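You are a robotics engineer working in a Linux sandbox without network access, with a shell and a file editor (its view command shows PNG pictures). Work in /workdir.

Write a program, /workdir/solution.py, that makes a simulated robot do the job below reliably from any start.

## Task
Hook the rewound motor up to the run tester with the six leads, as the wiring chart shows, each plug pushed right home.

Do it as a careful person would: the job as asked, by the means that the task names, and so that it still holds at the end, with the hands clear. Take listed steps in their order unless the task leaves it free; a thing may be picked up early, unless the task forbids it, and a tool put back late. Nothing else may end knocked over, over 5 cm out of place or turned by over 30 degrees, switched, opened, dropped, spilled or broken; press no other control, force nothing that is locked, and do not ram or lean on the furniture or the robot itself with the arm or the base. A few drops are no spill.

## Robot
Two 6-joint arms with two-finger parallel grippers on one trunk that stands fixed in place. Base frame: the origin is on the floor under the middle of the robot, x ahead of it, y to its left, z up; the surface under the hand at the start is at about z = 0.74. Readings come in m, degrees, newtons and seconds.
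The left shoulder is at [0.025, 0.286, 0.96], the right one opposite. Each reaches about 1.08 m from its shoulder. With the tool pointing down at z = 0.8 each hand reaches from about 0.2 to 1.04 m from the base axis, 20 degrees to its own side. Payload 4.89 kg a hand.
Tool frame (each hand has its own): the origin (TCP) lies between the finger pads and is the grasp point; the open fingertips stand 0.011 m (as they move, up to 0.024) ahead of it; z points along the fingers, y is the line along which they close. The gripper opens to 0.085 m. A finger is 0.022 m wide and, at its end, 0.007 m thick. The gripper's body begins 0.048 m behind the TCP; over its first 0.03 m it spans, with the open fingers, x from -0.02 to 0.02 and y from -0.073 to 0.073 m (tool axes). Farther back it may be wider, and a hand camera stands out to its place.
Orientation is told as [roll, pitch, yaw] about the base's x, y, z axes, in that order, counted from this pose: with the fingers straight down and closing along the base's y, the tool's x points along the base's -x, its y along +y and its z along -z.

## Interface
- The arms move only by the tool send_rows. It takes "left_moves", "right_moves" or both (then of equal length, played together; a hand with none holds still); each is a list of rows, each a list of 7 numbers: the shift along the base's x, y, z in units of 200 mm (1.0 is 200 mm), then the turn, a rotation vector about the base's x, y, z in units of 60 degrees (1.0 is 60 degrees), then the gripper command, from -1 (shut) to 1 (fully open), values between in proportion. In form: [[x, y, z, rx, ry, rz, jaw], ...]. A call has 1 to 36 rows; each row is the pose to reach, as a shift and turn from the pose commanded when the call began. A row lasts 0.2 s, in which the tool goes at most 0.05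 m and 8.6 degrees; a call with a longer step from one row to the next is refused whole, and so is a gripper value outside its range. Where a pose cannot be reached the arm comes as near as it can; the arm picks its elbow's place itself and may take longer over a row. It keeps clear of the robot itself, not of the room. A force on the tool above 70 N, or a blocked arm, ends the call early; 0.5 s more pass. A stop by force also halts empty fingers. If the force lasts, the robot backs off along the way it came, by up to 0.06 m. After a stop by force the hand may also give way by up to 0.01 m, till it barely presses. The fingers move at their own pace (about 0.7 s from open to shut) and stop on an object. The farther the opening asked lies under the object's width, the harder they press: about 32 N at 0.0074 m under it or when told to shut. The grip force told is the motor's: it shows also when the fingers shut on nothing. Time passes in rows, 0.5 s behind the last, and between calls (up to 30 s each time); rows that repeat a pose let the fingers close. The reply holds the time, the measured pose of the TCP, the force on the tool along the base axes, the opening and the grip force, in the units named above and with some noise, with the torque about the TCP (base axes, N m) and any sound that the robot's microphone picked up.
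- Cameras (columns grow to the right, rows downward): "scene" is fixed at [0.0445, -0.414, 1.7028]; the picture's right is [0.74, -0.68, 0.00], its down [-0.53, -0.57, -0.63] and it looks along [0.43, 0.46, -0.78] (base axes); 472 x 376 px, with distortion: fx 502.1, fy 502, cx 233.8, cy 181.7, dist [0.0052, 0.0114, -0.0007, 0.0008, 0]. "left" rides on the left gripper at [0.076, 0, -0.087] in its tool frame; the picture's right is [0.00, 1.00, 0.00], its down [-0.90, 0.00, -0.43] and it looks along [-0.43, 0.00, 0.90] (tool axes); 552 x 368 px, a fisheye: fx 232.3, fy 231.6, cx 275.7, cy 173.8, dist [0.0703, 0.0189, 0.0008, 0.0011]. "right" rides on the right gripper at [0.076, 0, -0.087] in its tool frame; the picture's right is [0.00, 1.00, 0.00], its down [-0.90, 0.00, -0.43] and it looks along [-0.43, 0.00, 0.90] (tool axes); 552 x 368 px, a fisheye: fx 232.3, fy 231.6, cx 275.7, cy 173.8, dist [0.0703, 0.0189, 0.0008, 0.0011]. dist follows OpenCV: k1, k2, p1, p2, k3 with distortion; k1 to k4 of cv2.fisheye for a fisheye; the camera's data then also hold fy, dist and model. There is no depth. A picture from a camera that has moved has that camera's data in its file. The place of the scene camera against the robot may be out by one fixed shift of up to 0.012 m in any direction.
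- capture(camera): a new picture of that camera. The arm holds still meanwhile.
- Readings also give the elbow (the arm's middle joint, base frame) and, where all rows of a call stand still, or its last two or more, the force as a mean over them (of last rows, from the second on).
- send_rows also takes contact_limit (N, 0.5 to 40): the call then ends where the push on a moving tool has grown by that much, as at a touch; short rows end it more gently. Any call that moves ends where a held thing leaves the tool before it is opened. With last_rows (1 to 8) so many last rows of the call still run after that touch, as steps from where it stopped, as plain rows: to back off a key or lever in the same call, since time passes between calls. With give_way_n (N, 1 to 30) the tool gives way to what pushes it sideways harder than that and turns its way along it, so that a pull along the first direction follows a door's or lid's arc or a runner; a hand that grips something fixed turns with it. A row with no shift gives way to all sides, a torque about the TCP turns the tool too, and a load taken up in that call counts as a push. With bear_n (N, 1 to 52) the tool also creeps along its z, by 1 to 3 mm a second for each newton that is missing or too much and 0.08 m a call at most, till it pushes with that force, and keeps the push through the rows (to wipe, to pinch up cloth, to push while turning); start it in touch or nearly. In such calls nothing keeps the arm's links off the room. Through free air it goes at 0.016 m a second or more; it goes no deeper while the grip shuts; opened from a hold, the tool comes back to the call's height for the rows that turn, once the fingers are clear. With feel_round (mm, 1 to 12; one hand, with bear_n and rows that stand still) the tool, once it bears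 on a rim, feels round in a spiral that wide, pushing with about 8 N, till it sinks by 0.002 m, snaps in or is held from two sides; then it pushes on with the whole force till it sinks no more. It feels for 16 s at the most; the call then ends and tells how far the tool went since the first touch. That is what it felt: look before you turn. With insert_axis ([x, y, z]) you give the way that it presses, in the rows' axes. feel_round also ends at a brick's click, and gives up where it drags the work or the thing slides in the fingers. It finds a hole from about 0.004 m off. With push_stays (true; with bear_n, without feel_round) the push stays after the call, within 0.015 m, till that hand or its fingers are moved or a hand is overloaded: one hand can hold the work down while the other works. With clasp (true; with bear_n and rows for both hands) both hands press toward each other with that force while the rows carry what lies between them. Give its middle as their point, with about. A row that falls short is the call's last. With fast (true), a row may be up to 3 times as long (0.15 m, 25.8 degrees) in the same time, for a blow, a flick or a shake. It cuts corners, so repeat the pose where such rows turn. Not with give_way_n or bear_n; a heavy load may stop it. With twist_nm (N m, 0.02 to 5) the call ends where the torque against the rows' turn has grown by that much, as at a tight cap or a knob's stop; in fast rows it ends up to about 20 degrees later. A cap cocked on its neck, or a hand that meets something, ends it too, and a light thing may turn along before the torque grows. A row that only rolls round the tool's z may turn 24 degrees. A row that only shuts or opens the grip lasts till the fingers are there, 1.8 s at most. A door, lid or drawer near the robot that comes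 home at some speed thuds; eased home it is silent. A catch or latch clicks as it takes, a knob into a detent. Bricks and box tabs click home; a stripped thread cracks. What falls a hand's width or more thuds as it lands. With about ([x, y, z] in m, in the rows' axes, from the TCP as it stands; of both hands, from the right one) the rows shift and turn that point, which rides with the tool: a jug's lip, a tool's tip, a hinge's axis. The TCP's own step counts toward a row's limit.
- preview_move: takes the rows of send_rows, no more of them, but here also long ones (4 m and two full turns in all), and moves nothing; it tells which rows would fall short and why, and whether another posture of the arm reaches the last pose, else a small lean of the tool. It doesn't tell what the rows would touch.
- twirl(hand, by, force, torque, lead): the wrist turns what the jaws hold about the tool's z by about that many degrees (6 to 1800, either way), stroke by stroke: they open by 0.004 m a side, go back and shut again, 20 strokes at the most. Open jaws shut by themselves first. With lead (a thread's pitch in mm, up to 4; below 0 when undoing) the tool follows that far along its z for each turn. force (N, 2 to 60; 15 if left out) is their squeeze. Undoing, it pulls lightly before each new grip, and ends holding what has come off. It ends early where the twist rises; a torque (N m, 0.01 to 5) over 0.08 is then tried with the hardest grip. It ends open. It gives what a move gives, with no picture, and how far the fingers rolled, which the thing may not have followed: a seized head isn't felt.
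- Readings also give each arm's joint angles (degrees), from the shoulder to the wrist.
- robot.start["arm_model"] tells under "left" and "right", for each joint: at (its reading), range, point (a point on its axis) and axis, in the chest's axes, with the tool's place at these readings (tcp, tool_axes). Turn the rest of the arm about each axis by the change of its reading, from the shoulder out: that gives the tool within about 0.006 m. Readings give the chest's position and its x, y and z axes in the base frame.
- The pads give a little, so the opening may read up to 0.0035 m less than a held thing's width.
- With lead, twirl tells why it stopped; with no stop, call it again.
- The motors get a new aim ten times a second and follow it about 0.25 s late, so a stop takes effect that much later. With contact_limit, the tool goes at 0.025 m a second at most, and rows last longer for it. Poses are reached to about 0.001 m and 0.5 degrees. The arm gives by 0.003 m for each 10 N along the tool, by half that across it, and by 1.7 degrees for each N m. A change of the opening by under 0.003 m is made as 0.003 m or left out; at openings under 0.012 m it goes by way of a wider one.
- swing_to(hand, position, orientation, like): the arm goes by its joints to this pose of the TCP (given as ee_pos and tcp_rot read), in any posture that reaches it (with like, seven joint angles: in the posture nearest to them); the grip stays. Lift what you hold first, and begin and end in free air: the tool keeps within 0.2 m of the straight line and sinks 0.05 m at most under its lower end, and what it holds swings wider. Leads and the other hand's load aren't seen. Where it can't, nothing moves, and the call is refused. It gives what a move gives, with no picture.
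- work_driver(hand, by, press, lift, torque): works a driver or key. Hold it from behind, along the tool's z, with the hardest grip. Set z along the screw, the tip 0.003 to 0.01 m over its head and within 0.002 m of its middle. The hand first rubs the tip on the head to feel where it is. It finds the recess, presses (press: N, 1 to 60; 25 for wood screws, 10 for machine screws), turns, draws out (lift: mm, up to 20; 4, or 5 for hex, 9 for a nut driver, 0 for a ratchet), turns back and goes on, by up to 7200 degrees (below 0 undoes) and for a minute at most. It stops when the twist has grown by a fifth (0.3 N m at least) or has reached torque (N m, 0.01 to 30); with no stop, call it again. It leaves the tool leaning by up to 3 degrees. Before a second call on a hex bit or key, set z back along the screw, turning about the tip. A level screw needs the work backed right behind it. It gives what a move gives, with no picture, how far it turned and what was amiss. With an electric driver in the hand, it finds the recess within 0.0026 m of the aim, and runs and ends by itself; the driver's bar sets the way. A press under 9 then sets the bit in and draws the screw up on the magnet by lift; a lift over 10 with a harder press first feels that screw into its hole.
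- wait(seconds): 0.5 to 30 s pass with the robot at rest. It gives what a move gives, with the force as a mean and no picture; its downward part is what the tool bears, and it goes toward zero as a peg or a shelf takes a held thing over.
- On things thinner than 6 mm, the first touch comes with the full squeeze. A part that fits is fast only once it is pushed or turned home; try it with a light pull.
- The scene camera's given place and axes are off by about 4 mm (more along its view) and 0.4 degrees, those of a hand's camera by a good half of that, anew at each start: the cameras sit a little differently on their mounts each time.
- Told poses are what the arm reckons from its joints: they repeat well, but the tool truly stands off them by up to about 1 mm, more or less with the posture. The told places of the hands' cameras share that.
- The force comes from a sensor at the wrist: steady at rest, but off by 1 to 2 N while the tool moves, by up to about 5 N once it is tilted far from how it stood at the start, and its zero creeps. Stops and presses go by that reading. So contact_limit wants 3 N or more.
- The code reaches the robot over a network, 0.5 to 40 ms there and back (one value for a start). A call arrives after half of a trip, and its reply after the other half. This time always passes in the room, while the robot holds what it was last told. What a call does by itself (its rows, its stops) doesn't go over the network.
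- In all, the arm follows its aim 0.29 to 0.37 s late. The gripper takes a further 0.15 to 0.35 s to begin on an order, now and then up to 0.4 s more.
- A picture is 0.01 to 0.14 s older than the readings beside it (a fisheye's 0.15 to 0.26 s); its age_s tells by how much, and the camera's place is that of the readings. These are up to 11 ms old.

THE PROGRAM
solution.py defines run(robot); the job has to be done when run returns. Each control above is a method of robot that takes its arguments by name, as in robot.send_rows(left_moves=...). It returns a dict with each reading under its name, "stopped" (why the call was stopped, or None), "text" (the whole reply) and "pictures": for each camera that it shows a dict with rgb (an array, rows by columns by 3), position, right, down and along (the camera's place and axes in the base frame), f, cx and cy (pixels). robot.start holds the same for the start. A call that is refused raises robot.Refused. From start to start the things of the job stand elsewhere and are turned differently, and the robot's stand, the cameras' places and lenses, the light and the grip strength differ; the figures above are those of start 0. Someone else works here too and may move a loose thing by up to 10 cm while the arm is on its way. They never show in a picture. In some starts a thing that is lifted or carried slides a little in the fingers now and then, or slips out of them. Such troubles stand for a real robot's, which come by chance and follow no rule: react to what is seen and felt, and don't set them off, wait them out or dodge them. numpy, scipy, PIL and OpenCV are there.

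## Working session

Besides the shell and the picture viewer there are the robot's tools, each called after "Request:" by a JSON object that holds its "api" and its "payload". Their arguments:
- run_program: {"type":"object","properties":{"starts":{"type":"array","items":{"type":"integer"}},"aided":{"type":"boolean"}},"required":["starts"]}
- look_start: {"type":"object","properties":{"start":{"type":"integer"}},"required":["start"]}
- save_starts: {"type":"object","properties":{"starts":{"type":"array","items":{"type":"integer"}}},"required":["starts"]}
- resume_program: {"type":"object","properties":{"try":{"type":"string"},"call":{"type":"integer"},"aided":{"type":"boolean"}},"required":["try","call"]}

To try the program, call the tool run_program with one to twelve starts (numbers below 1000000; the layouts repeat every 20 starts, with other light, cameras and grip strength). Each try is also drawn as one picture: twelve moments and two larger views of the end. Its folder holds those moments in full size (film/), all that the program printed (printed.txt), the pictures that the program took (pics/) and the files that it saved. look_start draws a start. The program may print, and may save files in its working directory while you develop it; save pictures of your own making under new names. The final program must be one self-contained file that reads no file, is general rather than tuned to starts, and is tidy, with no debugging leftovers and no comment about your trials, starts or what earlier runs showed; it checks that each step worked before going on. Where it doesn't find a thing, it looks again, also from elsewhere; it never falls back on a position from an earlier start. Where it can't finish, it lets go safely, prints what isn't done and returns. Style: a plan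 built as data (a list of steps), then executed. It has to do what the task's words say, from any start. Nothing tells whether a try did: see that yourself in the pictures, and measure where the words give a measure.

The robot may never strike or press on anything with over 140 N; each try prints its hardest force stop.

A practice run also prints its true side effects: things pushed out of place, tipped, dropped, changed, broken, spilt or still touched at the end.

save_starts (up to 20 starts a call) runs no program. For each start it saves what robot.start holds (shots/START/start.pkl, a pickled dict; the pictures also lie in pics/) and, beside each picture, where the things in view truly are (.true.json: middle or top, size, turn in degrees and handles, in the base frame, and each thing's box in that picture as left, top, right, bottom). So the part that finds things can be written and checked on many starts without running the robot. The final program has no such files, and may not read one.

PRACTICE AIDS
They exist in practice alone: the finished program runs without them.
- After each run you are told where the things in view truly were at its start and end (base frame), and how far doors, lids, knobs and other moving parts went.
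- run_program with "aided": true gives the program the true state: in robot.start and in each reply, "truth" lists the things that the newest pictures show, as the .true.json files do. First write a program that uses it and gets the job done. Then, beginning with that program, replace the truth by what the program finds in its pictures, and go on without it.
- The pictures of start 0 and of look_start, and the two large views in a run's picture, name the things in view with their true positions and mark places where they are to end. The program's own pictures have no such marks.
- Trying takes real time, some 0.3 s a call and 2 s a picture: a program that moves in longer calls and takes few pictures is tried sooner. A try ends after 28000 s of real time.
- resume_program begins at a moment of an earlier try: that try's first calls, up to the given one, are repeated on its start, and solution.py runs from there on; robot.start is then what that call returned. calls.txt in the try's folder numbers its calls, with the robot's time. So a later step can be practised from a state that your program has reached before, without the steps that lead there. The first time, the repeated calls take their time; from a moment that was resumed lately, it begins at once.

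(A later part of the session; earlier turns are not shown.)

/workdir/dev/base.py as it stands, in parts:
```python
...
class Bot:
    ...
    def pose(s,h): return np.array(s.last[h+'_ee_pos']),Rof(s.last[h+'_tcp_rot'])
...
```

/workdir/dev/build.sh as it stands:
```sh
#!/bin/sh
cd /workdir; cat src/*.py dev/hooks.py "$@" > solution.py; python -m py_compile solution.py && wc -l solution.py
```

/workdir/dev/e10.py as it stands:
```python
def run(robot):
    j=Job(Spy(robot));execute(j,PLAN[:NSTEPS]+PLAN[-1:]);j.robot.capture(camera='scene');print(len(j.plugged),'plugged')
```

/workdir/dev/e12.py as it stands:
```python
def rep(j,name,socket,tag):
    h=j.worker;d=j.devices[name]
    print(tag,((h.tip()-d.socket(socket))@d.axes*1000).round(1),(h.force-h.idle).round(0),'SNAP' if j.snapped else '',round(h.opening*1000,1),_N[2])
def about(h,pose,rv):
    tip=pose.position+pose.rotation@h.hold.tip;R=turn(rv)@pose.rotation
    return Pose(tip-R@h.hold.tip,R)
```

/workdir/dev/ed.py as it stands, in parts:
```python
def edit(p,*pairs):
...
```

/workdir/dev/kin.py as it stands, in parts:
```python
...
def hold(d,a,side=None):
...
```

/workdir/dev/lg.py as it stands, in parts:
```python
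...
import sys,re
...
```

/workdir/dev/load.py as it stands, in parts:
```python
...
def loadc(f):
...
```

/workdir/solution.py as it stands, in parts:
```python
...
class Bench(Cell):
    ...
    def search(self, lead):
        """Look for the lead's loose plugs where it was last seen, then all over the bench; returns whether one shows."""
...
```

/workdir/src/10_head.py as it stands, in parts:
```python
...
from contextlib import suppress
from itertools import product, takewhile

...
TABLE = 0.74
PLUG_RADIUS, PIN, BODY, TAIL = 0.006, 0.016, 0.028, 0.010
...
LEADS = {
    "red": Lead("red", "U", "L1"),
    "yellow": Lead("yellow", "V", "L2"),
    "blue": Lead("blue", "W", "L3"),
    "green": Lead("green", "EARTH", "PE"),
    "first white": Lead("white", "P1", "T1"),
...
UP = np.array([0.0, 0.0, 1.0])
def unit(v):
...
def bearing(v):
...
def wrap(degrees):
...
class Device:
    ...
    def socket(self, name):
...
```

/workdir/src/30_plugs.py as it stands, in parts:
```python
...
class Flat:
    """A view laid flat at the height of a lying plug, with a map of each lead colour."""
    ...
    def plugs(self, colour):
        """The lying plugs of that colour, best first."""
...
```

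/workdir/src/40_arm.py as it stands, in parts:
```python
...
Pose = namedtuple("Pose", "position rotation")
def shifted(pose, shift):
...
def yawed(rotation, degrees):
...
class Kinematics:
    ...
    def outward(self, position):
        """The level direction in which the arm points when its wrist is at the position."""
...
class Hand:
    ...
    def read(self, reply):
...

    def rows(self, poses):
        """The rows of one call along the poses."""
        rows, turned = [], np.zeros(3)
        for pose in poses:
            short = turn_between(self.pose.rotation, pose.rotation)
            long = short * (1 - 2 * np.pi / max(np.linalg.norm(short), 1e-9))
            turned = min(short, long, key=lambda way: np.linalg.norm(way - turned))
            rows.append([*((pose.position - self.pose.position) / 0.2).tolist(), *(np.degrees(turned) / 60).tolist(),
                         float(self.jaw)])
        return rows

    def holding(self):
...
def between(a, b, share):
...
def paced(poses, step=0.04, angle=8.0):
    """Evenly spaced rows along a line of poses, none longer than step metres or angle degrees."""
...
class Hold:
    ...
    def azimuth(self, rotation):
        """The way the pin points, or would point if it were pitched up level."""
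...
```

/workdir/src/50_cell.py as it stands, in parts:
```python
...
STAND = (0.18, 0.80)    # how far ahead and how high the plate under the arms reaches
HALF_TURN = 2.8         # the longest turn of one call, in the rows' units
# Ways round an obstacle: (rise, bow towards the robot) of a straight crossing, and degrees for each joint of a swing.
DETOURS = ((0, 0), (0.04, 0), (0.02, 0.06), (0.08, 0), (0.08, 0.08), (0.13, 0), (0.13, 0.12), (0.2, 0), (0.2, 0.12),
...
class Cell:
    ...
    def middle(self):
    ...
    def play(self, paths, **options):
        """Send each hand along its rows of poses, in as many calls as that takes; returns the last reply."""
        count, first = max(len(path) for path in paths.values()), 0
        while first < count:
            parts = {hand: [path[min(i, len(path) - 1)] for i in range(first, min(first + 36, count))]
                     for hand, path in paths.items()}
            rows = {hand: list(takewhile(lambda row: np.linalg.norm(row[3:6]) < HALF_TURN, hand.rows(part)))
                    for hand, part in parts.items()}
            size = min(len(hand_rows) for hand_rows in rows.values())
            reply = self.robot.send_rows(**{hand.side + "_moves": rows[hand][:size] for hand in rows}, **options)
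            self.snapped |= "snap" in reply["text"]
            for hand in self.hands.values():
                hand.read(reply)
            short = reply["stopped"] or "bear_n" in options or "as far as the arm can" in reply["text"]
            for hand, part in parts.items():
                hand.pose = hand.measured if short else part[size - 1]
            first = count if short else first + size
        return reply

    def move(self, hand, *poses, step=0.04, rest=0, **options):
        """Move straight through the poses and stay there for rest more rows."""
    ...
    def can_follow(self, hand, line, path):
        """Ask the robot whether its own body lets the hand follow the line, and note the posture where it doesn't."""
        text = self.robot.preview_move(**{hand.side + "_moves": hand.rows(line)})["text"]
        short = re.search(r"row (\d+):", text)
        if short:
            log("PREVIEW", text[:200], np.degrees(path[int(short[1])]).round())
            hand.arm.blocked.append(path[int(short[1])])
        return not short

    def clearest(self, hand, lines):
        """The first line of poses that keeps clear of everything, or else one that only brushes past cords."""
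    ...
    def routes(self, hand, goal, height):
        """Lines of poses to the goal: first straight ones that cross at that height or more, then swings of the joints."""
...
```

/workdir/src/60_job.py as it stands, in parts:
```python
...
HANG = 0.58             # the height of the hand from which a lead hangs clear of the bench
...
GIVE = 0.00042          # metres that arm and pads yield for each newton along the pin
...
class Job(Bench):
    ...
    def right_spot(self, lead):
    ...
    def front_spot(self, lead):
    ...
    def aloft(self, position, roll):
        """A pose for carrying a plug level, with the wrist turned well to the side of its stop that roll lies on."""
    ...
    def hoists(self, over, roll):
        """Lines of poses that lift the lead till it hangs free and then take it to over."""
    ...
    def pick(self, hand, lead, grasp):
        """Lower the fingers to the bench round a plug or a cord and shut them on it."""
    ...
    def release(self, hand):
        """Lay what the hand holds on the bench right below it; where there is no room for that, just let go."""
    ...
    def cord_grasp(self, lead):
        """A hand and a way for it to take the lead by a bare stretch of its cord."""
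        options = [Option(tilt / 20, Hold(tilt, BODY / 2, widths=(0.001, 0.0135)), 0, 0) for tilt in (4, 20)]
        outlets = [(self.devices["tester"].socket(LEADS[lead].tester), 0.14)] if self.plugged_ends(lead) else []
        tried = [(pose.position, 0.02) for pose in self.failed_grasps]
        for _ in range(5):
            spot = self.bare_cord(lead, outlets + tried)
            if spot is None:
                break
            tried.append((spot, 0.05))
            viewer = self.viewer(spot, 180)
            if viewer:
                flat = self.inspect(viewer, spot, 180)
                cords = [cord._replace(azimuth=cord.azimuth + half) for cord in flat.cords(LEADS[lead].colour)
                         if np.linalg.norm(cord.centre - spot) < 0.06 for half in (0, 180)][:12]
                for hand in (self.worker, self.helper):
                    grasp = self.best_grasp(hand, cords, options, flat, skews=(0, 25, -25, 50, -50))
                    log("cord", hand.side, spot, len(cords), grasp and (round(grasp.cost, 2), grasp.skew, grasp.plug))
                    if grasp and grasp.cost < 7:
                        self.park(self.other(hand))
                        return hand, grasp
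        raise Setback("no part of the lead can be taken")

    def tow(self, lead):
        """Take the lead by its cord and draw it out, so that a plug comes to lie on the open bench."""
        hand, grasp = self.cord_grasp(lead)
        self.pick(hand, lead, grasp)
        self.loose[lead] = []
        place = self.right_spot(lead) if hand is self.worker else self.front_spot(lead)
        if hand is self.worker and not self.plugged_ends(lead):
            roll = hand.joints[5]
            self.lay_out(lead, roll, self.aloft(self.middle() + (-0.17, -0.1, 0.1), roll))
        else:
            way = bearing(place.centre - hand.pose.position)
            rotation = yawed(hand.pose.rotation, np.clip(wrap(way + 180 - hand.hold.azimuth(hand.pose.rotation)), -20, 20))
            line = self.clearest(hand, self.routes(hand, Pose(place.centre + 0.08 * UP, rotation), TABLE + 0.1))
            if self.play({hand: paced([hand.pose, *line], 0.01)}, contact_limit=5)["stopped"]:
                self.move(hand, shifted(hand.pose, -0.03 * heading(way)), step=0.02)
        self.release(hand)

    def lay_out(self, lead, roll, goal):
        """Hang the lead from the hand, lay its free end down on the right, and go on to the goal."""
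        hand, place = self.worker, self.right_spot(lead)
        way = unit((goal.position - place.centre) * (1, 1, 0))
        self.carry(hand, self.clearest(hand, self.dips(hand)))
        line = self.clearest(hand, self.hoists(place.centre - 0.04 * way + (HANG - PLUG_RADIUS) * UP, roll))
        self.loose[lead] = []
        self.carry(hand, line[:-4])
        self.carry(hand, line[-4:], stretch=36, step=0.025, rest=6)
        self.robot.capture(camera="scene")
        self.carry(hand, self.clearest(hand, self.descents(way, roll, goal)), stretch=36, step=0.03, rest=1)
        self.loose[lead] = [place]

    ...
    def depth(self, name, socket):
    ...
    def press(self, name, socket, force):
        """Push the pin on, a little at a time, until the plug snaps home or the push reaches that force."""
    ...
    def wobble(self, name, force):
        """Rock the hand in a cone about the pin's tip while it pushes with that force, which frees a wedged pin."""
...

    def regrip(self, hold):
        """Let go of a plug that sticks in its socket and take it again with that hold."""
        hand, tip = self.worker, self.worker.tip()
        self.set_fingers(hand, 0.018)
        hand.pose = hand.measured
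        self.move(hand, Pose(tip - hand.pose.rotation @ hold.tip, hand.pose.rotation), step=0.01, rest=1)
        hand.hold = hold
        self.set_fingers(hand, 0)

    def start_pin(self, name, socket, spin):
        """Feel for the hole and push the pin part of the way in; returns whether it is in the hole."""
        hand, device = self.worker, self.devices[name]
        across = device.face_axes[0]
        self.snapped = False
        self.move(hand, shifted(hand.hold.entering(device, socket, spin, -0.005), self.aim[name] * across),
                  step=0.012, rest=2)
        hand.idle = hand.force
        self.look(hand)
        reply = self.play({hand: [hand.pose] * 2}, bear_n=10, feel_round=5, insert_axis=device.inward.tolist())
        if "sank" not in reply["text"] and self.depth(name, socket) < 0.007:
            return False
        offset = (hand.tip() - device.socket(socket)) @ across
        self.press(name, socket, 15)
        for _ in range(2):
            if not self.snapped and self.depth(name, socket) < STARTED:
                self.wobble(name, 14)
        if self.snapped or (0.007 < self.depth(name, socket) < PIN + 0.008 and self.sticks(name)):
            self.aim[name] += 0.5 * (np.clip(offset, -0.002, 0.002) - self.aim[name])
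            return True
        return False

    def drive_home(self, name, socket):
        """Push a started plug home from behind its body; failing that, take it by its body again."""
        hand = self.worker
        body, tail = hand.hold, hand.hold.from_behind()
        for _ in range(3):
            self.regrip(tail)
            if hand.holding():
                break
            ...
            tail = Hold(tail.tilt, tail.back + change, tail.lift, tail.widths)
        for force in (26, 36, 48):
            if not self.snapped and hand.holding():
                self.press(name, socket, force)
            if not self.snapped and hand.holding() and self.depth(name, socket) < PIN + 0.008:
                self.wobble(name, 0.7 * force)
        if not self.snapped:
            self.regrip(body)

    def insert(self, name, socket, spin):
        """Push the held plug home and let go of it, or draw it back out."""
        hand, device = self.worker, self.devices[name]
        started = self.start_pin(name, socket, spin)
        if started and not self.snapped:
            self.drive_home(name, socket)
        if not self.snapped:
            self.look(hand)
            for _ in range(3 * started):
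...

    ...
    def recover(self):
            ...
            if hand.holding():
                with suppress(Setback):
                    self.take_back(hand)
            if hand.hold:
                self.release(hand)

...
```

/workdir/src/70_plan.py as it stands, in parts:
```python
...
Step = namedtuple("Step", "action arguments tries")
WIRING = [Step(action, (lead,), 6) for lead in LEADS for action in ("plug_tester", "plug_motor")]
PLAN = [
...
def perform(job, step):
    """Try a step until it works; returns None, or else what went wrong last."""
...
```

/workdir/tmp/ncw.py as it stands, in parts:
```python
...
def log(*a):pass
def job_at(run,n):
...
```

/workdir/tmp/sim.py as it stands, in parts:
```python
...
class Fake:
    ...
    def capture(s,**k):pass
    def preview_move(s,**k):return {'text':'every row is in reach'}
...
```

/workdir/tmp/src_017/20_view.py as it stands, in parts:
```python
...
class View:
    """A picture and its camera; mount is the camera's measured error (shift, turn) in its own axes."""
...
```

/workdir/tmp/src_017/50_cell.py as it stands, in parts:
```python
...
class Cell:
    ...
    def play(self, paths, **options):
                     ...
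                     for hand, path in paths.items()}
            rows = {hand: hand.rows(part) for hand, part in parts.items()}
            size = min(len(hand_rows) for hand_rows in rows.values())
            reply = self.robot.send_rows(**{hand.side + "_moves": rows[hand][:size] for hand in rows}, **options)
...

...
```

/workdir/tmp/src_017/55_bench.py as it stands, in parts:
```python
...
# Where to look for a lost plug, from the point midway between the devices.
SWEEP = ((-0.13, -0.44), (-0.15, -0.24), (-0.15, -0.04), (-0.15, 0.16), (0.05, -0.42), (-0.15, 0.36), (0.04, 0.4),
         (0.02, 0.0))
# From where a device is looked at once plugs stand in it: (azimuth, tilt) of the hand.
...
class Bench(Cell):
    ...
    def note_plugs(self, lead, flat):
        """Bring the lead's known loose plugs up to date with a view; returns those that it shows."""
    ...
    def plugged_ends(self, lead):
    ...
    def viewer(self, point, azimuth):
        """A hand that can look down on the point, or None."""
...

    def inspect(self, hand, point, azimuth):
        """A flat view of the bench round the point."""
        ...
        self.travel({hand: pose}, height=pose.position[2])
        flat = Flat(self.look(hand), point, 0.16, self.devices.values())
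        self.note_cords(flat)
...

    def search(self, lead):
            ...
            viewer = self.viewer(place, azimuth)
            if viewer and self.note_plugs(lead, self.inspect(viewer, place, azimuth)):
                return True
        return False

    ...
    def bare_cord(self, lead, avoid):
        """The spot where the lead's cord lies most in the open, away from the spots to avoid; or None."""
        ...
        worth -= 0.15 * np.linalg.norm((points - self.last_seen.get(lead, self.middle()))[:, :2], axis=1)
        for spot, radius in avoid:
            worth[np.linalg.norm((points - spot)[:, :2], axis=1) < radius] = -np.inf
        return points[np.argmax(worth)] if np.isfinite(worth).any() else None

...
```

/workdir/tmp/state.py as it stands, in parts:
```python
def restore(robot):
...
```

```bash
cd /workdir && cat runs/0[12]*_start*/log.txt | grep -o "heard: [a-z ,;]*" | sort | uniq -c; cat src/20_view.py
```

```text
    285 heard: snap
      2 heard: thud
      1 heard: thud, thud

# ---------------------------------------------------------------- pictures

class View:
    """A picture and its camera; mount is the camera's measured error (shift, turn) in its own axes."""

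    def __init__(self, picture, mount=np.zeros(6), rgb=None):
        self.picture = picture
        told = Rotation.from_matrix(
            np.column_stack([picture["right"], picture["down"], picture["along"]])).as_matrix()
        self.position = np.asarray(picture["position"]) + told @ mount[:3]
        self.axes = told @ turn(mount[3:])
        self.rgb = white_balanced(picture["rgb"]) if rgb is None else rgb

    def remounted(self, mount):
        return View(self.picture, mount, self.rgb)

    def project(self, points):
        p, k = self.picture, self.picture["dist"]
        x, y, z = np.moveaxis((points - self.position) @ self.axes, -1, 0)
        radius = np.hypot(x, y) + 1e-9
        angle = np.arctan2(radius, z)
        if p["model"] == "fisheye":
            s = angle ** 2
            bent = angle * (1 + s * (k[0] + s * (k[1] + s * (k[2] + s * k[3]))))
        else:
            flat = np.tan(np.minimum(angle, 1.2))
            bent = flat * (1 + flat ** 2 * (k[0] + flat ** 2 * k[1]))
        return np.stack([p["cx"] + p["f"] * bent * x / radius, p["cy"] + p["fy"] * bent * y / radius], -1)

    def sample(self, points):
        """The colours at a two-dimensional array of points; black outside the picture."""
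        pixels = self.project(points).astype(np.float32)
        return np.maximum(cv2.remap(self.rgb, pixels[..., 0], pixels[..., 1], cv2.INTER_CUBIC), 0)


class Grid:
    """A level raster: rows run along x, columns along y."""

    def __init__(self, x_range, y_range, z, step):
        self.xs, self.ys = np.arange(*x_range, step), np.arange(*y_range, step)
        self.z, self.step, self.shape = z, step, (len(self.xs), len(self.ys))

    def points(self):
        x, y = np.meshgrid(self.xs, self.ys, indexing="ij")
        return np.stack([x, y, np.full_like(x, self.z)], -1)

    def pixel(self, points):
        points = np.asarray(points)
        return np.stack([points[..., 1] - self.ys[0], points[..., 0] - self.xs[0]], -1) / self.step

    def point(self, column, row):
        return np.array([self.xs[0] + row * self.step, self.ys[0] + column * self.step, self.z])

    def read(self, image, points):
        pixels = self.pixel(points).astype(np.float32)
        flat = pixels.reshape(-1, pixels.shape[-2], 2)
        return cv2.remap(image, flat[..., 0], flat[..., 1], cv2.INTER_LINEAR).reshape(pixels.shape[:-1])

    def blur(self, image, width):
        return cv2.GaussianBlur(image, (0, 0), width / self.step)

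    def disc(self, diameter):
        size = int(diameter / self.step) | 1
        return cv2.getStructuringElement(cv2.MORPH_ELLIPSE, (size, size))


def white_balanced(rgb):
    """The picture scaled so that its many grey surfaces come out neutral."""
    rgb = rgb.astype(np.float32)
    pixels = rgb[::3, ::3].reshape(-1, 3)
    pixels = pixels[(pixels.min(1) > 70) & (pixels.max(1) < 245)]
    gain = np.ones(3, np.float32)
    for tolerance in (0.25, 0.14, 0.09):
        scaled = pixels * gain
        grey = pixels[np.ptp(scaled, axis=1) < tolerance * scaled.max(1)]
        if len(grey) > 100:
            gain = np.median(grey.mean(1, keepdims=True) / grey, axis=0).astype(np.float32)
    return rgb * gain


def tints(rgb):
    """How strongly each pixel shows each of the leads' four hues, about 1 for the pure hue."""
    r, g, b = np.moveaxis(rgb, -1, 0)
    top = np.maximum(np.maximum(r, g), b) + 20
    return {"red": (r - g - 1.5 * np.abs(g - b)) / top / 0.45,
            "yellow": (g - b - 0.8 * np.abs(r - g)) / top / 0.42,
            "green": (g - np.maximum(r, b)) / top / 0.32,
            "blue": np.minimum((b - r) / 0.58, (b - g) / 0.36) / top}


# ---------------------------------------------------------------- finding the devices

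def search_device(name, views):
    """Likely places of a device, best first, from the pattern of its coloured sockets."""
    model = MODELS[name]
    grid = Grid((0.3, 1.0), (-0.55, 0.6), TABLE + model.height, 0.003)
    points = grid.points()
    maps = {colour: 0 for colour in COLOURS[:4]}
    for view in views:
        for colour, tint in tints(view.sample(points)).items():
            tint = np.clip(tint, 0, 1)
            spot = grid.blur(tint, 0.004) - grid.blur(tint, 0.013)
            maps[colour] = maps[colour] + cv2.dilate(np.clip(spot, 0, 0.35), grid.disc(0.009))
    found = []
    for yaw in range(-45, 46, 3):
        device, score = Device(name, 0, 0, yaw), 0
        for socket, (_, _, colour) in model.sockets.items():
            if colour != "white":
                shift = np.rint(device.socket(socket)[:2] / grid.step).astype(int)
                score = score + np.sqrt(np.roll(maps[colour], tuple(-shift), (0, 1)))
        row, column = np.unravel_index(np.argmax(score), score.shape)
        found.append((score[row, column], Device(name, *grid.point(column, row)[:2], yaw)))
    best = []
    for _, device in sorted(found, key=lambda f: -f[0]):
        if all(np.linalg.norm(device.origin - other.origin) > 0.02 for other in best):
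            best.append(device)
    return best[:3]


def find_disc(view, device, socket, reach):
    """The pixel of a socket's centre, from the round edge of its disc, or None."""
    centre, (u, v) = device.socket(socket), device.face_axes
    sight = view.position - centre
    if -sight @ device.inward < 0.17 * np.linalg.norm(sight):
        return None
    step, half = 0.0004, int((reach + 0.015) / 0.0004)
    ticks = np.arange(-half, half + 1) * step
    patch = view.sample(centre + ticks[None, :, None] * u + ticks[:, None, None] * v)
    patch = cv2.GaussianBlur(patch, (0, 0), 1.0)
    angles = np.linspace(0, 2 * np.pi, 40, endpoint=False)
    spokes = np.column_stack([np.cos(angles), np.sin(angles)])
    colour = device.model.sockets[socket][2]
    if colour != "white":
        image = np.clip(tints(patch)[colour], 0, 1.3)
    else:
        image = patch.min(-1) / (np.percentile(patch.min(-1), 95) + 1)

    def along_spokes(places, radii):
        at = (places[:, None, None] + radii[None, None, :, None] / step * spokes[None, :, None]).astype(np.float32)
        flat = at.reshape(len(places), -1, 2)
        return cv2.remap(image, flat[..., 0], flat[..., 1], cv2.INTER_LINEAR).reshape(at.shape[:-1])

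    offsets = np.arange(-reach, reach + 1e-6, 0.0008) / step
    places = half + np.stack(np.meshgrid(offsets, offsets), -1).reshape(-1, 2)
    faint = colour == "white" and device.name == "tester"
    if faint:
        rings = along_spokes(places, np.array([0.001, 0.006]))
        scores = np.sort(rings[..., 1], axis=1)[:, 8] - rings[..., 0].mean(1)
    else:
        rings = along_spokes(places, DISC_RADIUS + np.array([-0.002, 0.002]))
        scores = np.minimum(rings[..., 0] - rings[..., 1], 0.5).mean(1)
    place = places[np.argmax(scores)]
    if scores.max() < 0.15:
        return None
    radii = np.arange(0.0005, 0.006, 0.0002) if faint else np.arange(0.0062, 0.012, 0.0002)
    for _ in range(2):
        slope = np.gradient(along_spokes(place[None], radii)[0], axis=1) * (1 if faint else -1)
        weights = np.maximum(slope - 0.5 * slope.max(1, keepdims=True), 0) + 1e-9
        edge = weights @ radii / weights.sum(1)
        sharp = slope.max(1) > 0.25 * np.percentile(slope.max(1), 75)
        if sharp.sum() < 24:
            return None
        terms = np.column_stack([spokes, np.ones(len(spokes))])[sharp]
        fit = least_squares(lambda c: (terms @ c - edge[sharp]) / 0.0003, [0, 0, np.median(edge)], loss="cauchy")
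        place = place + fit.x[:2] / step
    if (np.abs(fit.fun) < 2).sum() < 24 or abs(fit.x[2] - (0.0026 if faint else DISC_RADIUS)) > 0.0012:
        return None
    x, y = (place - half) * step
    return view.project(centre + x * u + y * v)


def find_discs(view, device, reach):
    """(view, socket, pixel) for each socket whose disc shows within reach of its expected place."""
    found = [(view, socket, find_disc(view, device, socket, reach)) for socket in device.model.sockets]
    return [f for f in found if f[2] is not None]


def misfit(device, sightings):
    return np.array([view.project(device.socket(socket)) - pixel for view, socket, pixel in sightings])


def fit_device(device, sightings, stiffness=0.02):
    """The device where the sightings put it, and the number of sightings that agree."""
    if not sightings:
        return device, 0

    def residuals(pose):
        drift = (pose - device.pose) * (1000, 1000, 1) * stiffness
        return np.r_[misfit(Device(device.name, *pose), sightings).ravel(), drift]

    pose = least_squares(residuals, device.pose, x_scale=(0.001, 0.001, 1), loss="soft_l1").x
    pose = least_squares(residuals, pose, x_scale=(0.001, 0.001, 1), loss="cauchy").x
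    fitted = Device(device.name, *pose)
    return fitted, int((np.linalg.norm(misfit(fitted, sightings), axis=1) < 3).sum())


def locate_device(name, views):
    """The device as found in these views without any earlier knowledge, or None."""
    fits = [fit_device(guess, [s for view in views for s in find_discs(view, guess, 0.009)])
            for guess in search_device(name, views)]
    device, agreeing = max(fits, key=lambda fit: fit[1])
    return device if agreeing >= 4 else None


def calibrate(devices, sightings):
    """The cameras' mount errors and the devices' places that fit (side, device name, sighting) best."""
    sides, names = ("left", "right"), list(devices)

    def unpack(values):
        return (dict(zip(sides, values[:12].reshape(2, 6))),
                {name: Device(name, *pose) for name, pose in zip(names, values[12:].reshape(-1, 3))})

    def residuals(values):
        mounts, placed = unpack(values)
        views = {view: view.remounted(mounts[side]) for side, view in {(s[0], s[2][0]) for s in sightings}}
        errors = [views[view].project(placed[name].socket(socket)) - pixel
                  for _, name, (view, socket, pixel) in sightings]
        return np.r_[np.ravel(errors) / 0.6, values[:12] / np.tile([0.002] * 3 + [0.004] * 3, 2)]

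    values = np.r_[np.zeros(12), np.ravel([devices[name].pose for name in names])]
    scale = np.r_[np.full(12, 0.001), np.tile([0.001, 0.001, 0.3], len(names))]
    for loss in ("soft_l1", "cauchy"):
        values = least_squares(residuals, values, x_scale=scale, loss=loss, f_scale=1.5).x
    return unpack(values)
```

```bash
cd /workdir && cp -r src tmp/src_024 && python - <<'E'
exec(open('/workdir/dev/ed.py').read())
edit('src/60_job.py',
("""    def regrip(self, hold):""",
'''    def ease(self):
        """Yield to the force on the tool until the hand stands where it is told to."""
        hand = self.worker
        for _ in range(4):
            if np.linalg.norm(hand.force - hand.idle) > 4:
                self.play({hand: [shifted(hand.pose, 0.6 * GIVE * (hand.force - hand.idle))]})
        hand.pose = hand.measured

    def seat(self, name, socket, force):
        """The snap sounds a little before a plug is home, so rock it on for as long as it goes deeper."""
        for _ in range(3):
            before = self.depth(name, socket)
            self.wobble(name, force)
            log("   SEAT", round(before * 1000, 1), round(self.depth(name, socket) * 1000, 1))
            if self.depth(name, socket) < before + 0.0007:
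                break

    def regrip(self, hold):'''),
("""        if "sank" not in reply["text"] and self.depth(name, socket) < 0.007:
            return False
""","""        self.ease()
        if "sank" not in reply["text"] and self.depth(name, socket) < 0.007:
            return False
"""),
("""        for force in (26, 36, 48):
            if not self.snapped and hand.holding():
                self.press(name, socket, force)
            if not self.snapped and hand.holding() and self.depth(name, socket) < PIN + 0.008:
                self.wobble(name, 0.7 * force)
        if not self.snapped:
            self.regrip(body)
""","""        for force in (26, 36, 48):
            if not self.snapped and hand.holding():
                self.press(name, socket, force)
            if not self.snapped and hand.holding() and self.depth(name, socket) < PIN + 0.008:
                self.wobble(name, 0.7 * force)
            if self.snapped:
                self.seat(name, socket, 0.85 * force)
                return
        self.regrip(body)
"""),
("""        if started and not self.snapped:
            self.drive_home(name, socket)
""","""        if started:
            self.drive_home(name, socket)
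"""),
("""        line = self.clearest(hand, self.hoists(place.centre - 0.04 * way + (HANG - PLUG_RADIUS) * UP, roll))
""","""        over = place.centre - 0.04 * way + 0.025 * hand.arm.outward(place.centre) + (HANG - PLUG_RADIUS) * UP
        line = self.clearest(hand, self.hoists(over, roll))
"""),
)
between('src/60_job.py','    def tow(self, lead):','    def lay_out(self',
'''    def drag(self, hand, position):
        """Draw a held cord towards the position for as long as it follows easily."""
        turned = wrap(bearing(hand.pose.position - position) - hand.hold.azimuth(hand.pose.rotation))
        goal = Pose(position, yawed(hand.pose.rotation, np.clip(turned, -20, 20)))
        rows = paced([hand.pose, *self.clearest(hand, self.routes(hand, goal, TABLE + 0.1))], 0.01)
        if self.play({hand: rows}, contact_limit=5)["stopped"]:
            self.move(hand, shifted(hand.pose, 0.03 * unit(hand.force - hand.idle)), step=0.02)

    def tow(self, lead):
        """Take the lead by its cord and draw it out, so that a plug comes to lie on the open bench."""
        hand, grasp = self.cord_grasp(lead)
        self.pick(hand, lead, grasp)
        self.loose[lead] = []
        front = self.middle() + (-0.17, -0.1, 0.1)
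        if hand is self.worker and not self.plugged_ends(lead):
            roll = hand.joints[5]
            self.lay_out(lead, roll, self.aloft(front, roll))
        else:
            spot = (self.right_spot(lead) if hand is self.worker else self.front_spot(lead)).centre
            inwards = 0.07 * unit((front - spot) * (1, 1, 0))
            self.drag(hand, spot + inwards + 0.22 * UP)
            self.drag(hand, np.r_[hand.pose.position[:2], TABLE + 0.08] + inwards)
        self.release(hand)

''')
edit('src/55_bench.py',
("""SWEEP = ((-0.13, -0.44), (-0.15, -0.24), (-0.15, -0.04), (-0.15, 0.16), (0.05, -0.42), (-0.15, 0.36), (0.04, 0.4),
         (0.02, 0.0))""",
"""SWEEP = ((-0.13, -0.44), (-0.15, -0.24), (-0.15, -0.04), (-0.15, 0.16), (-0.12, -0.56), (0.05, -0.42), (-0.15, 0.36),
         (0.04, 0.4), (0.02, 0.0))"""),
("""    def inspect(self, hand, point, azimuth):""","""    def inspect(self, hand, point, azimuth, half=0.16):"""),
("""point, 0.16, self.devices.values())""","""point, half, self.devices.values())"""),
("""            if viewer and self.note_plugs(lead, self.inspect(viewer, place, azimuth)):
                return True
""","""            with suppress(Setback):
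                if viewer and self.note_plugs(lead, self.inspect(viewer, place, azimuth, 0.25)):
                    return True
"""),
("""        for spot, radius in avoid:
            worth[""","""        if self.plugged_ends(lead):
            reach = np.linalg.norm(points - self.devices["tester"].socket(LEADS[lead].tester), axis=1)
            worth = np.where(reach > 0.14, worth + 0.35 * reach, -np.inf)
        for spot, radius in avoid:
            worth["""),
)
edit('src/60_job.py',
("""        outlets = [(self.devices["tester"].socket(LEADS[lead].tester), 0.14)] if self.plugged_ends(lead) else []
""",""),
("self.bare_cord(lead, outlets + tried)","self.bare_cord(lead, tried)"))
edit('src/50_cell.py',
("""        text = self.robot.preview_move(**{hand.side + "_moves": hand.rows(line)})["text"]""",
"""        text = self.robot.preview_move(**{hand.side + "_moves": hand.rows(line, 270)})["text"]"""),
("""            rows = {hand: list(takewhile(lambda row: np.linalg.norm(row[3:6]) < HALF_TURN, hand.rows(part)))
                    for hand, part in parts.items()}
""","""            rows = {hand: hand.rows(part) for hand, part in parts.items()}
"""),
("""HALF_TURN = 2.8         # the longest turn of one call, in the rows' units
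""",""))
edit('src/40_arm.py',
('''    def rows(self, poses):
        """The rows of one call along the poses."""''','''    def rows(self, poses, longest_turn=168):
        """The rows of one call along the poses, as far as they turn the tool by less than that many degrees."""'''),
("""            rows.append([*((pose""","""            if rows and np.degrees(np.linalg.norm(turned)) > longest_turn:
                break
            rows.append([*((pose"""))
edit('src/10_head.py',("from itertools import product, takewhile","from itertools import product"))
edit('src/70_plan.py',("(lead,), 6)","(lead,), 8)"))
E
cat > tmp/t42.py <<'E'
import sys;sys.path.insert(0,'/workdir/dev');sys.path.insert(0,'/workdir/tmp')
E
sed -n 1,30p tmp/ncw.py; cat dev/load.py; cat tmp/all.sh
```

```text
exec(open('/workdir/dev/load.py').read())
def log(*a):pass
def job_at(run,n):
    f=glob.glob(f'/workdir/runs/{run}/c_{n:03d}_*.pkl')[0];d=pickle.load(open(f,'rb'));st=d['state']
    s=int(run.split('start')[1])
    class R:start=pickle.load(open(f'/workdir/shots/{s%20}/start.pkl','rb'))
    j=Job(R);j.devices={n:Device(n,*p) for n,p in st['devices'].items()};j.plugged=set(map(tuple,st['plugged']))
    for h in j.hands.values():h.read(d['last']);h.pose=h.measured
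    j.loose={k:[Plug(*p) for p in v] for k,v in st['loose'].items()}
    return j
if __name__=='__main__':
  for run,n in (('017_start30',94),('017_start34',528)):
    j=job_at(run,n);h=j.helper;o=j.worker
    print(run,h.pose.position,np.degrees(h.joints).round(),o.pose.position,np.degrees(o.joints).round(),h.parking.position,h.arm.inverse(h.parking))
    oth=o.arm.balls(o.joints)
    for line in list(j.routes(h,h.parking,TABLE+.25))[:22:3]:
        q=h.joints;g=[j.clearance(h,q,oth,cords=True)]
        for p in line:
            q=h.arm.inverse(p,q)
            if q is None:break
            g.append(j.clearance(h,q,oth,cords=True))
        print(len(g),(np.array(g)*1000).round())
import glob,pickle,time,sys,os,json
for f in sorted(glob.glob('/workdir/src/*.py')):exec(compile(open(f).read(),f,'exec'))
np.set_printoptions(precision=4,suppress=True,linewidth=200)
def png_of(f):
    a,b=os.path.split(f)
    cs=sorted(glob.glob(a+'/c_*.pkl'),key=lambda s:int(os.path.basename(s).split('_')[1]))
    ps=sorted([p for p in glob.glob(a+'/pics/*.png') if not os.path.basename(p).startswith('000')],key=lambda s:int(os.path.basename(s).split('_')[0]))
    return ps[len(ps)-len(cs)+cs.index(f)]
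def loadc(f):
    d=pickle.load(open(f,'rb'))
    if 'rgb' not in d['pic']:
        p=png_of(f)
        assert np.allclose(json.load(open(p[:-4]+'.json'))['position'],d['pic']['position'],atol=2e-4),(f,p)
        d['pic']['rgb']=cv2.imread(p)[:,:,::-1].copy()
    d['side']=f[:-4].split('_')[-1];d['n']=int(os.path.basename(f).split('_')[1])
    return d
def loadrun(r):
    return [loadc(f) for f in sorted(glob.glob(r+'/c_*.pkl'),key=lambda s:int(os.path.basename(s).split('_')[1]))]
def truth(s):
    return json.load(open(f'/workdir/shots/{s%20}/pics/000_scene.true.json'))['things']
cd /workdir; a=${1:-0}; n=${2:-10}; (python tmp/sim.py $(seq $a $((a+n-1))) > tmp/o1.txt 2>&1 &  python tmp/sim.py $(seq $((a+n)) $((a+2*n-1))) > tmp/o2.txt 2>&1; wait); cat tmp/o1.txt tmp/o2.txt | sed "s/'_clearest', 'clearest'//; s/there is no clear way/NCW/; s/array//g; s/ sim [0-9]* s, cpu [0-9]* s//; s/'second white'/w2/g; s/'first white'/w1/g; s/'//g" | awk '/^[0-9]/{printf "%s ",$0;next}{print "\n"$0}'
```

```bash
cd /workdir && cat > tmp/t42.py <<'E'
__name__='x'
exec(open('/workdir/tmp/ncw.py').read())
for n in (471,475,478,506,523,527,530):
    j=job_at('024_start42',n);f=glob.glob(f'/workdir/runs/024_start42/c_{n:03d}_*.pkl')[0];d=loadc(f)
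    v=View(d['pic'],d['state']['mounts'][d['side']]);t=time.time()
    fl=Flat(v,v.position,0.25,j.devices.values())
    print(n,v.position-j.middle(),[((p.centre-j.middle())[:2],round(p.azimuth),round(p.score,2)) for p in fl.plugs('green')],round(time.time()-t,2))
j=job_at('024_start42',506)
for x,y in SWEEP:
    p=j.middle()+(x,y,PLUG_RADIUS);print((x,y),[getattr(j.viewer(p,a),'side',None) for a in (0,90)])
E
python tmp/t42.py; N=2 sh tmp/all.sh 0 10
```

```text
471 [-0.1282 -0.4446  0.2373] [] 0.41
475 [-0.1349 -0.4439  0.2372] [] 0.3
478 [-0.1332 -0.4392  0.2369] [] 0.32
506 [-0.1441 -0.4356  0.2363] [(array([-0.1941, -0.5993]), -92, 0.95)] 0.41
523 [-0.1211 -0.4443  0.2368] [] 0.43
527 [-0.1211 -0.4385  0.2373] [] 0.48
530 [-0.1304 -0.4348  0.2363] [] 0.42
(-0.13, -0.44) ['right', 'right']
(-0.15, -0.24) ['right', 'right']
(-0.15, -0.04) ['right', 'right']
(-0.15, 0.16) ['left', 'left']
(-0.12, -0.56) ['right', 'right']
(0.05, -0.42) ['right', 'right']
(-0.15, 0.36) ['left', 'left']
(0.04, 0.4) ['left', 'left']
(0.02, 0.0) ['right', 'right']
0 [] 1 [w2] 2 [w2] 3 [w2] 4 [w2] 5 [] 6 [w2] 7 [w2] 8 [w2] 9 [green, w1, w2] 10 [w2] 11 [w2] 12 [w2] 13 [w1, w2] 14 [] 15 [w2] 16 [w2] 17 [red, w2] 18 [w2] 19 [w1, w2] 
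```

```bash
cd /workdir && cat > tmp/t42.py <<'E'
__name__='x'
exec(open('/workdir/tmp/ncw.py').read())
T=[]
for n in (506,523,527):
    j=job_at('024_start42',n);f=glob.glob(f'/workdir/runs/024_start42/c_{n:03d}_*.pkl')[0];d=loadc(f)
    v=View(d['pic'],d['state']['mounts'][d['side']])
    fl=Flat(v,v.position,0.25,j.devices.values())
    im=np.clip(fl.rgb,0,255).astype(np.uint8)[:,:,::-1].copy()
    im[~fl.seen]//=3
    cs,_=cv2.findContours(fl.bench.astype(np.uint8),cv2.RETR_LIST,cv2.CHAIN_APPROX_NONE);cv2.drawContours(im,cs,-1,(255,0,255),1)
    T.append(im[:500,:500])
cv2.imwrite('/workdir/tmp/m.png',np.hstack(T))
E
python tmp/t42.py
```

```text
(no output)
```

View /workdir/tmp/m.png

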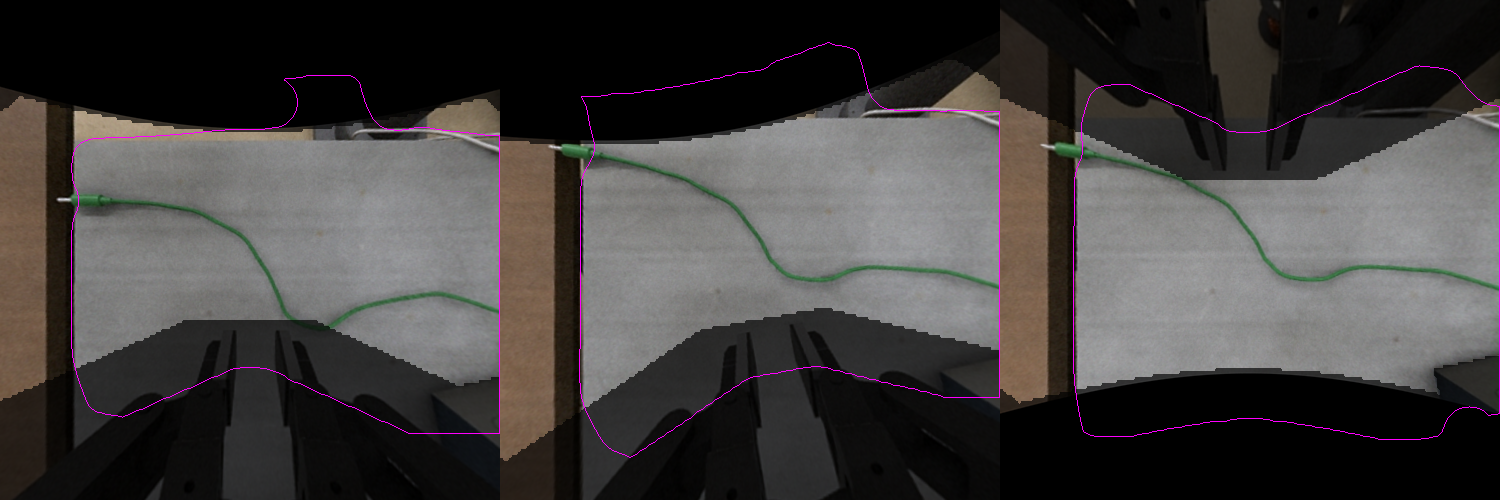

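```bash
cd /workdir && python dev/res.py 024_start42 556; cat > tmp/x.py <<'E'
def run(robot):
    j=restore(robot)
    j.last_seen['green']=j.middle()+(-0.13,-0.44,0)
    print(perform(j,Step('plug_motor',('green',),3)),sorted(j.plugged));j.robot.capture(camera='scene')
E
sh dev/build.sh tmp/state.py dev/e12.py tmp/x.py
```

```text
/workdir/runs/024_start42/c_556_left.pkl
1768 solution.py
```

Request:
{"api": "resume_program", "payload": {"try": "024_start42", "call": 556}}

```text
start 42: the program ran to its end; ended at 844 s after 55 calls; force stops 0; side effects: none; picture: runs/026_start42/film.png
truly, at the start (base frame, m): red lead middle [0.52, -0.223, 0.742]; red plug middle [0.509, -0.072, 0.746], turned 176.0 degrees; red plug middle [0.549, -0.075, 0.746], turned -2.0 degrees; yellow lead middle [0.449, 0.16, 0.742]; yellow plug middle [0.463, 0.01, 0.746], turned -2.0 degrees; yellow plug middle [0.422, 0.01, 0.746], turned -5.0 degrees; blue lead middle [0.718, -0.419, 0.742]; blue plug middle [0.591, -0.502, 0.746], turned -65.0 degrees; blue plug middle [0.574, -0.466, 0.746], turned 116.0 degrees; green lead middle [0.498, 0.213, 0.743]; green plug middle [0.535, 0.061, 0.746], turned -171.0 degrees; green plug middle [0.496, 0.069, 0.746], turned -175.0 degrees; white lead middle [0.366, -0.254, 0.727]; white plug middle [0.392, -0.107, 0.746], turned -22.0 degrees; white plug middle [0.43, -0.122, 0.746], turned -22.0 degrees; white lead middle [0.74, 0.282, 0.742]
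truly, at the end (base frame, m): red lead middle [0.555, 0.04, 0.816]; red plug middle [0.57, -0.106, 0.792], turned 102.0 degrees; red plug middle [0.625, 0.129, 0.902], turned 22.0 degrees; yellow lead middle [0.555, 0.001, 0.821]; yellow plug middle [0.578, -0.141, 0.792], turned 102.0 degrees; yellow plug middle [0.623, 0.087, 0.902], turned 177.0 degrees; blue lead middle [0.585, -0.069, 0.824]; blue plug middle [0.586, -0.177, 0.792], turned -77.0 degrees; blue plug middle [0.62, 0.046, 0.902], turned -36.0 degrees; green lead middle [0.595, -0.048, 0.868]; green plug middle [0.671, 0.126, 0.902], turned -22.0 degrees; green plug middle [0.593, -0.212, 0.792], turned -78.0 degrees; white lead middle [0.359, -0.252, 0.718]; white plug middle [0.391, -0.107, 0.746], turned -24.0 degrees; white plug middle [0.427, -0.129, 0.746], turned -28.0 degrees; white lead middle [0.74, 0.282, 0.742]
None [('motor', 'EARTH'), ('motor', 'U'), ('motor', 'V'), ('motor', 'W'), ('tester', 'L1'), ('tester', 'L2'), ('tester', 'L3'), ('tester', 'PE')]
```

```bash
cd /workdir; python dev/lg.py 026_start42 556 612 | grep -v "prev\|cap " | cut -c1-170 | head -70; sh dev/build.sh dev/e10.py tmp/n.py; cat tmp/n.py
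```

```text
556 ===== plug_motor green
558 L13 p=[0.5963 0.0585 1.0412] r=[0.2 11.9 -150.0] F=[-0.8 -0.9 0.5] o=0.0207  
559 check motor ['EARTH' 'P1' 'P2'] 3 [ 0.7216  0.673  -0.0252]
561 L20 p=[0.2575 0.4767 1.4668] r=[40.0 -0.1 10.1] F=[0.0 0.0 -0.8] o=0.0207  
563 R14 p=[0.4917 -0.5472 0.8752] r=[-0.1 11.8 -89.9] F=[0.2 -0.7 -0.6] o=0.0211  
564 shown green []
566 R3 p=[0.4924 -0.5481 0.8762] r=[-0.1 11.8 -89.9] F=[0.2 -0.5 -0.7] o=0.0211  
567 shown green []
569 R6 p=[0.5013 -0.6681 0.8756] r=[0.3 12.2 -90.3] F=[-0.1 -0.1 -0.2] o=0.0211  
570 shown green [(([ 0.4014 -0.6678]) -100 0.96)]
570 far cost right 1.04
572 R21 p=[0.415 -0.6151 0.8756] r=[-1.6 11.0 71.7] F=[0.3 -0.8 -0.7] o=0.0211  
573 R3 p=[0.4119 -0.6128 0.8759] r=[-0.4 12.1 79.4] F=[0.7 -1.0 -0.6] o=0.0211  
574 shown green [(([ 0.4012 -0.6681]) -100 0.97)]
574 grasp right 1.48 [ 0.4012 -0.6681] -100 tilt 55 spin 0 skew 0 (0.0 0)
576 R7 p=[0.4042 -0.6489 0.8222] r=[0.0 55.0 80.0] F=[0.0 -1.5 -1.0] o=0.0211  
577 R4 p=[0.4039 -0.6497 0.7783] r=[0.2 54.9 80.6] F=[-0.5 -1.4 -0.5] o=0.0211  
578 R8 p=[0.404 -0.65 0.7624] r=[0.1 55.0 80.6] F=[0.4 -1.8 0.0] o=0.0211 {'cl': 4} ["row 8: LIMIT's line as far along as the tool go"]
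578 touch -0.1
579 R1 p=[0.4039 -0.6498 0.7637] r=[0.1 54.9 80.6] F=[0.2 -1.9 -0.7] o=0.0211  
580 R1 p=[0.4038 -0.6498 0.7637] r=[0.2 54.9 80.6] F=[0.2 -1.7 -0.5] o=0.0117  
583 R3 p=[0.4042 -0.65 0.8608] r=[0.2 54.9 80.6] F=[0.4 -1.7 -1.0] o=0.0117  
584 R3 p=[0.41 -0.5657 0.9084] r=[0.2 55.0 63.3] F=[0.3 -1.0 -1.3] o=0.0117  
585 R3 p=[0.4151 -0.4796 0.9537] r=[0.5 55.3 46.3] F=[-0.2 -0.4 -0.5] o=0.0117  
586 R3 p=[0.4214 -0.3931 0.9996] r=[0.4 54.9 28.6] F=[-0.2 0.5 -0.5] o=0.0117  
587 R3 p=[0.4279 -0.3075 1.0453] r=[0.4 55.3 10.7] F=[-0.2 1.2 0.2] o=0.0117  
588 R3 p=[0.4385 -0.2288 1.0804] r=[0.4 50.2 -3.3] F=[-0.1 1.7 -0.5] o=0.0117  
589 R3 p=[0.4685 -0.1797 1.0749] r=[0.3 26.5 -3.2] F=[0.1 0.5 -1.1] o=0.0117  
590 R3 p=[0.4979 -0.1307 1.0695] r=[0.1 2.8 -3.2] F=[0.6 -0.7 -0.9] o=0.0117  
591 R3 p=[0.5275 -0.0817 1.0633] r=[0.0 -21.1 -3.4] F=[0.3 -1.4 -1.4] o=0.0117  
592 R3 p=[0.569 -0.0237 1.0496] r=[0.0 -35.1 -3.6] F=[0.4 -2.4 -1.6] o=0.0117  
593 R3 p=[0.628 0.0504 1.0232] r=[0.0 -35.1 -3.5] F=[0.3 -2.5 -1.4] o=0.0117  
594 R3 p=[0.6537 0.1284 0.9758] r=[0.0 -35.1 -3.6] F=[0.8 -2.3 -1.7] o=0.0117  
595 R2 p=[0.6537 0.1284 0.9757] r=[0.0 -35.1 -3.6] F=[0.9 -2.1 -1.7] o=0.0117  
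596 R5 p=[0.6537 0.1284 0.9455] r=[0.0 -35.1 -3.6] F=[0.5 -2.1 -0.9] o=0.0117  
598 R2 p=[0.6534 0.1284 0.929] r=[-0.5 -35.7 -3.7] F=[0.8 -2.3 0.1] o=0.0117 {'bear_n': 10 'feel_round': 5} ['the right tool went since the first touch: [-0.0003 0.0 -0.0
598 tip [  0.4  -0.6 -11.2] 1.0
599 R1 p=[0.6532 0.1284 0.929] r=[-0.4 -35.9 -3.8] F=[0.3 -3.1 4.6] o=0.0117  
599 tip [  0.4  -0.5 -11.2] 5.5
600 R1 p=[0.653 0.1283 0.927] r=[-0.3 -36.2 -3.8] F=[-0.8 -3.6 8.1] o=0.0117  
600 tip [  0.5  -0.6 -13.1] 9.0
601 R1 p=[0.6529 0.1284 0.9249] r=[-0.3 -36.3 -3.9] F=[-0.2 -3.6 9.9] o=0.0117  ['heard: snap']
601 tip [  0.5  -0.5 -15.1] 10.8
602 R1 p=[0.6529 0.1284 0.9249] r=[-0.3 -36.3 -3.9] F=[0.5 -2.4 0.0] o=0.0117  
603 R1 p=[0.6529 0.1285 0.9248] r=[-0.3 -36.3 -3.9] F=[0.9 -1.5 -0.9] o=0.0183  
604 R4 p=[0.6661 0.1272 0.948] r=[-0.3 -36.3 -3.9] F=[0.2 -1.8 -2.5] o=0.0183  
605 R1 p=[0.6662 0.1272 0.9479] r=[-0.3 -36.3 -3.9] F=[0.4 -2.4 -1.8] o=0.0062  
606 R13 p=[0.6662 0.1279 0.9473] r=[-0.1 -36.9 -4.1] F=[-1.2 -3.7 13.7] o=0.0062  
607 R1 p=[0.6662 0.1279 0.9473] r=[-0.1 -36.9 -4.2] F=[0.4 -2.8 -1.2] o=0.0062  
607 WOBBLE 22.0999 -135.9
607 SEAT 15.1 15.6
608 R1 p=[0.6661 0.1279 0.9473] r=[-0.1 -36.9 -4.2] F=[0.5 -2.0 -1.6] o=0.0207  
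609 R5 p=[0.6262 0.1278 1.0076] r=[-0.1 -36.9 -4.2] F=[0.6 -2.1 -1.5] o=0.0207  
1749 solution.py
NSTEPS=25
```

```bash
cd /workdir; cp solution.py tmp/full_026.py; cat > tmp/x.py <<'E'
def run(robot):
    j=restore(robot)
    j.last_seen['green']=j.middle()+(-0.13,-0.44,0)
    for i in range(2):
        j.search('green');print('before',[(p.centre-j.middle()).round(3) for p in j.loose['green']])
        j.tow('green');j.loose['green']=[]
    j.search('green');print('after',[(p.centre-j.middle()).round(3) for p in j.loose['green']])
E
sh dev/build.sh tmp/state.py dev/e12.py tmp/x.py
```

```text
1771 solution.py
```

Request:
{"api": "resume_program", "payload": {"try": "024_start42", "call": 556}}

```text
start 42: the program ran to its end; ended at 876 s after 56 calls; force stops 0; side effects: none; picture: runs/027_start42/film.png
truly, at the start (base frame, m): red lead middle [0.52, -0.223, 0.742]; red plug middle [0.509, -0.072, 0.746], turned 176.0 degrees; red plug middle [0.549, -0.075, 0.746], turned -2.0 degrees; yellow lead middle [0.449, 0.16, 0.742]; yellow plug middle [0.463, 0.01, 0.746], turned -2.0 degrees; yellow plug middle [0.422, 0.01, 0.746], turned -5.0 degrees; blue lead middle [0.718, -0.419, 0.742]; blue plug middle [0.591, -0.502, 0.746], turned -65.0 degrees; blue plug middle [0.574, -0.466, 0.746], turned 116.0 degrees; green lead middle [0.498, 0.213, 0.743]; green plug middle [0.535, 0.061, 0.746], turned -171.0 degrees; green plug middle [0.496, 0.069, 0.746], turned -175.0 degrees; white lead middle [0.366, -0.254, 0.727]; white plug middle [0.392, -0.107, 0.746], turned -22.0 degrees; white plug middle [0.43, -0.122, 0.746], turned -22.0 degrees; white lead middle [0.74, 0.282, 0.742]
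truly, at the end (base frame, m): red lead middle [0.556, 0.043, 0.826]; red plug middle [0.57, -0.106, 0.792], turned 102.0 degrees; red plug middle [0.625, 0.129, 0.902], turned 22.0 degrees; yellow lead middle [0.557, 0.0, 0.822]; yellow plug middle [0.578, -0.142, 0.792], turned 102.0 degrees; yellow plug middle [0.623, 0.087, 0.902], turned 177.0 degrees; blue lead middle [0.586, -0.069, 0.827]; blue plug middle [0.586, -0.177, 0.792], turned -77.0 degrees; blue plug middle [0.62, 0.046, 0.902], turned -36.0 degrees; green lead middle [0.497, -0.354, 0.757]; green plug middle [0.418, -0.406, 0.746], turned 114.0 degrees; green plug middle [0.593, -0.212, 0.792], turned -77.0 degrees; white lead middle [0.359, -0.252, 0.718]; white plug middle [0.391, -0.107, 0.746], turned -24.0 degrees; white plug middle [0.427, -0.129, 0.746], turned -28.0 degrees; white lead middle [0.74, 0.282, 0.742]
before [array([-0.22 , -0.616,  0.006])]
before [array([-0.161, -0.34 ,  0.006])]
after [array([-0.202, -0.352,  0.006])]
```

```bash
cd /workdir; sh dev/build.sh dev/e10.py tmp/n.py
```

```text
1749 solution.py
```

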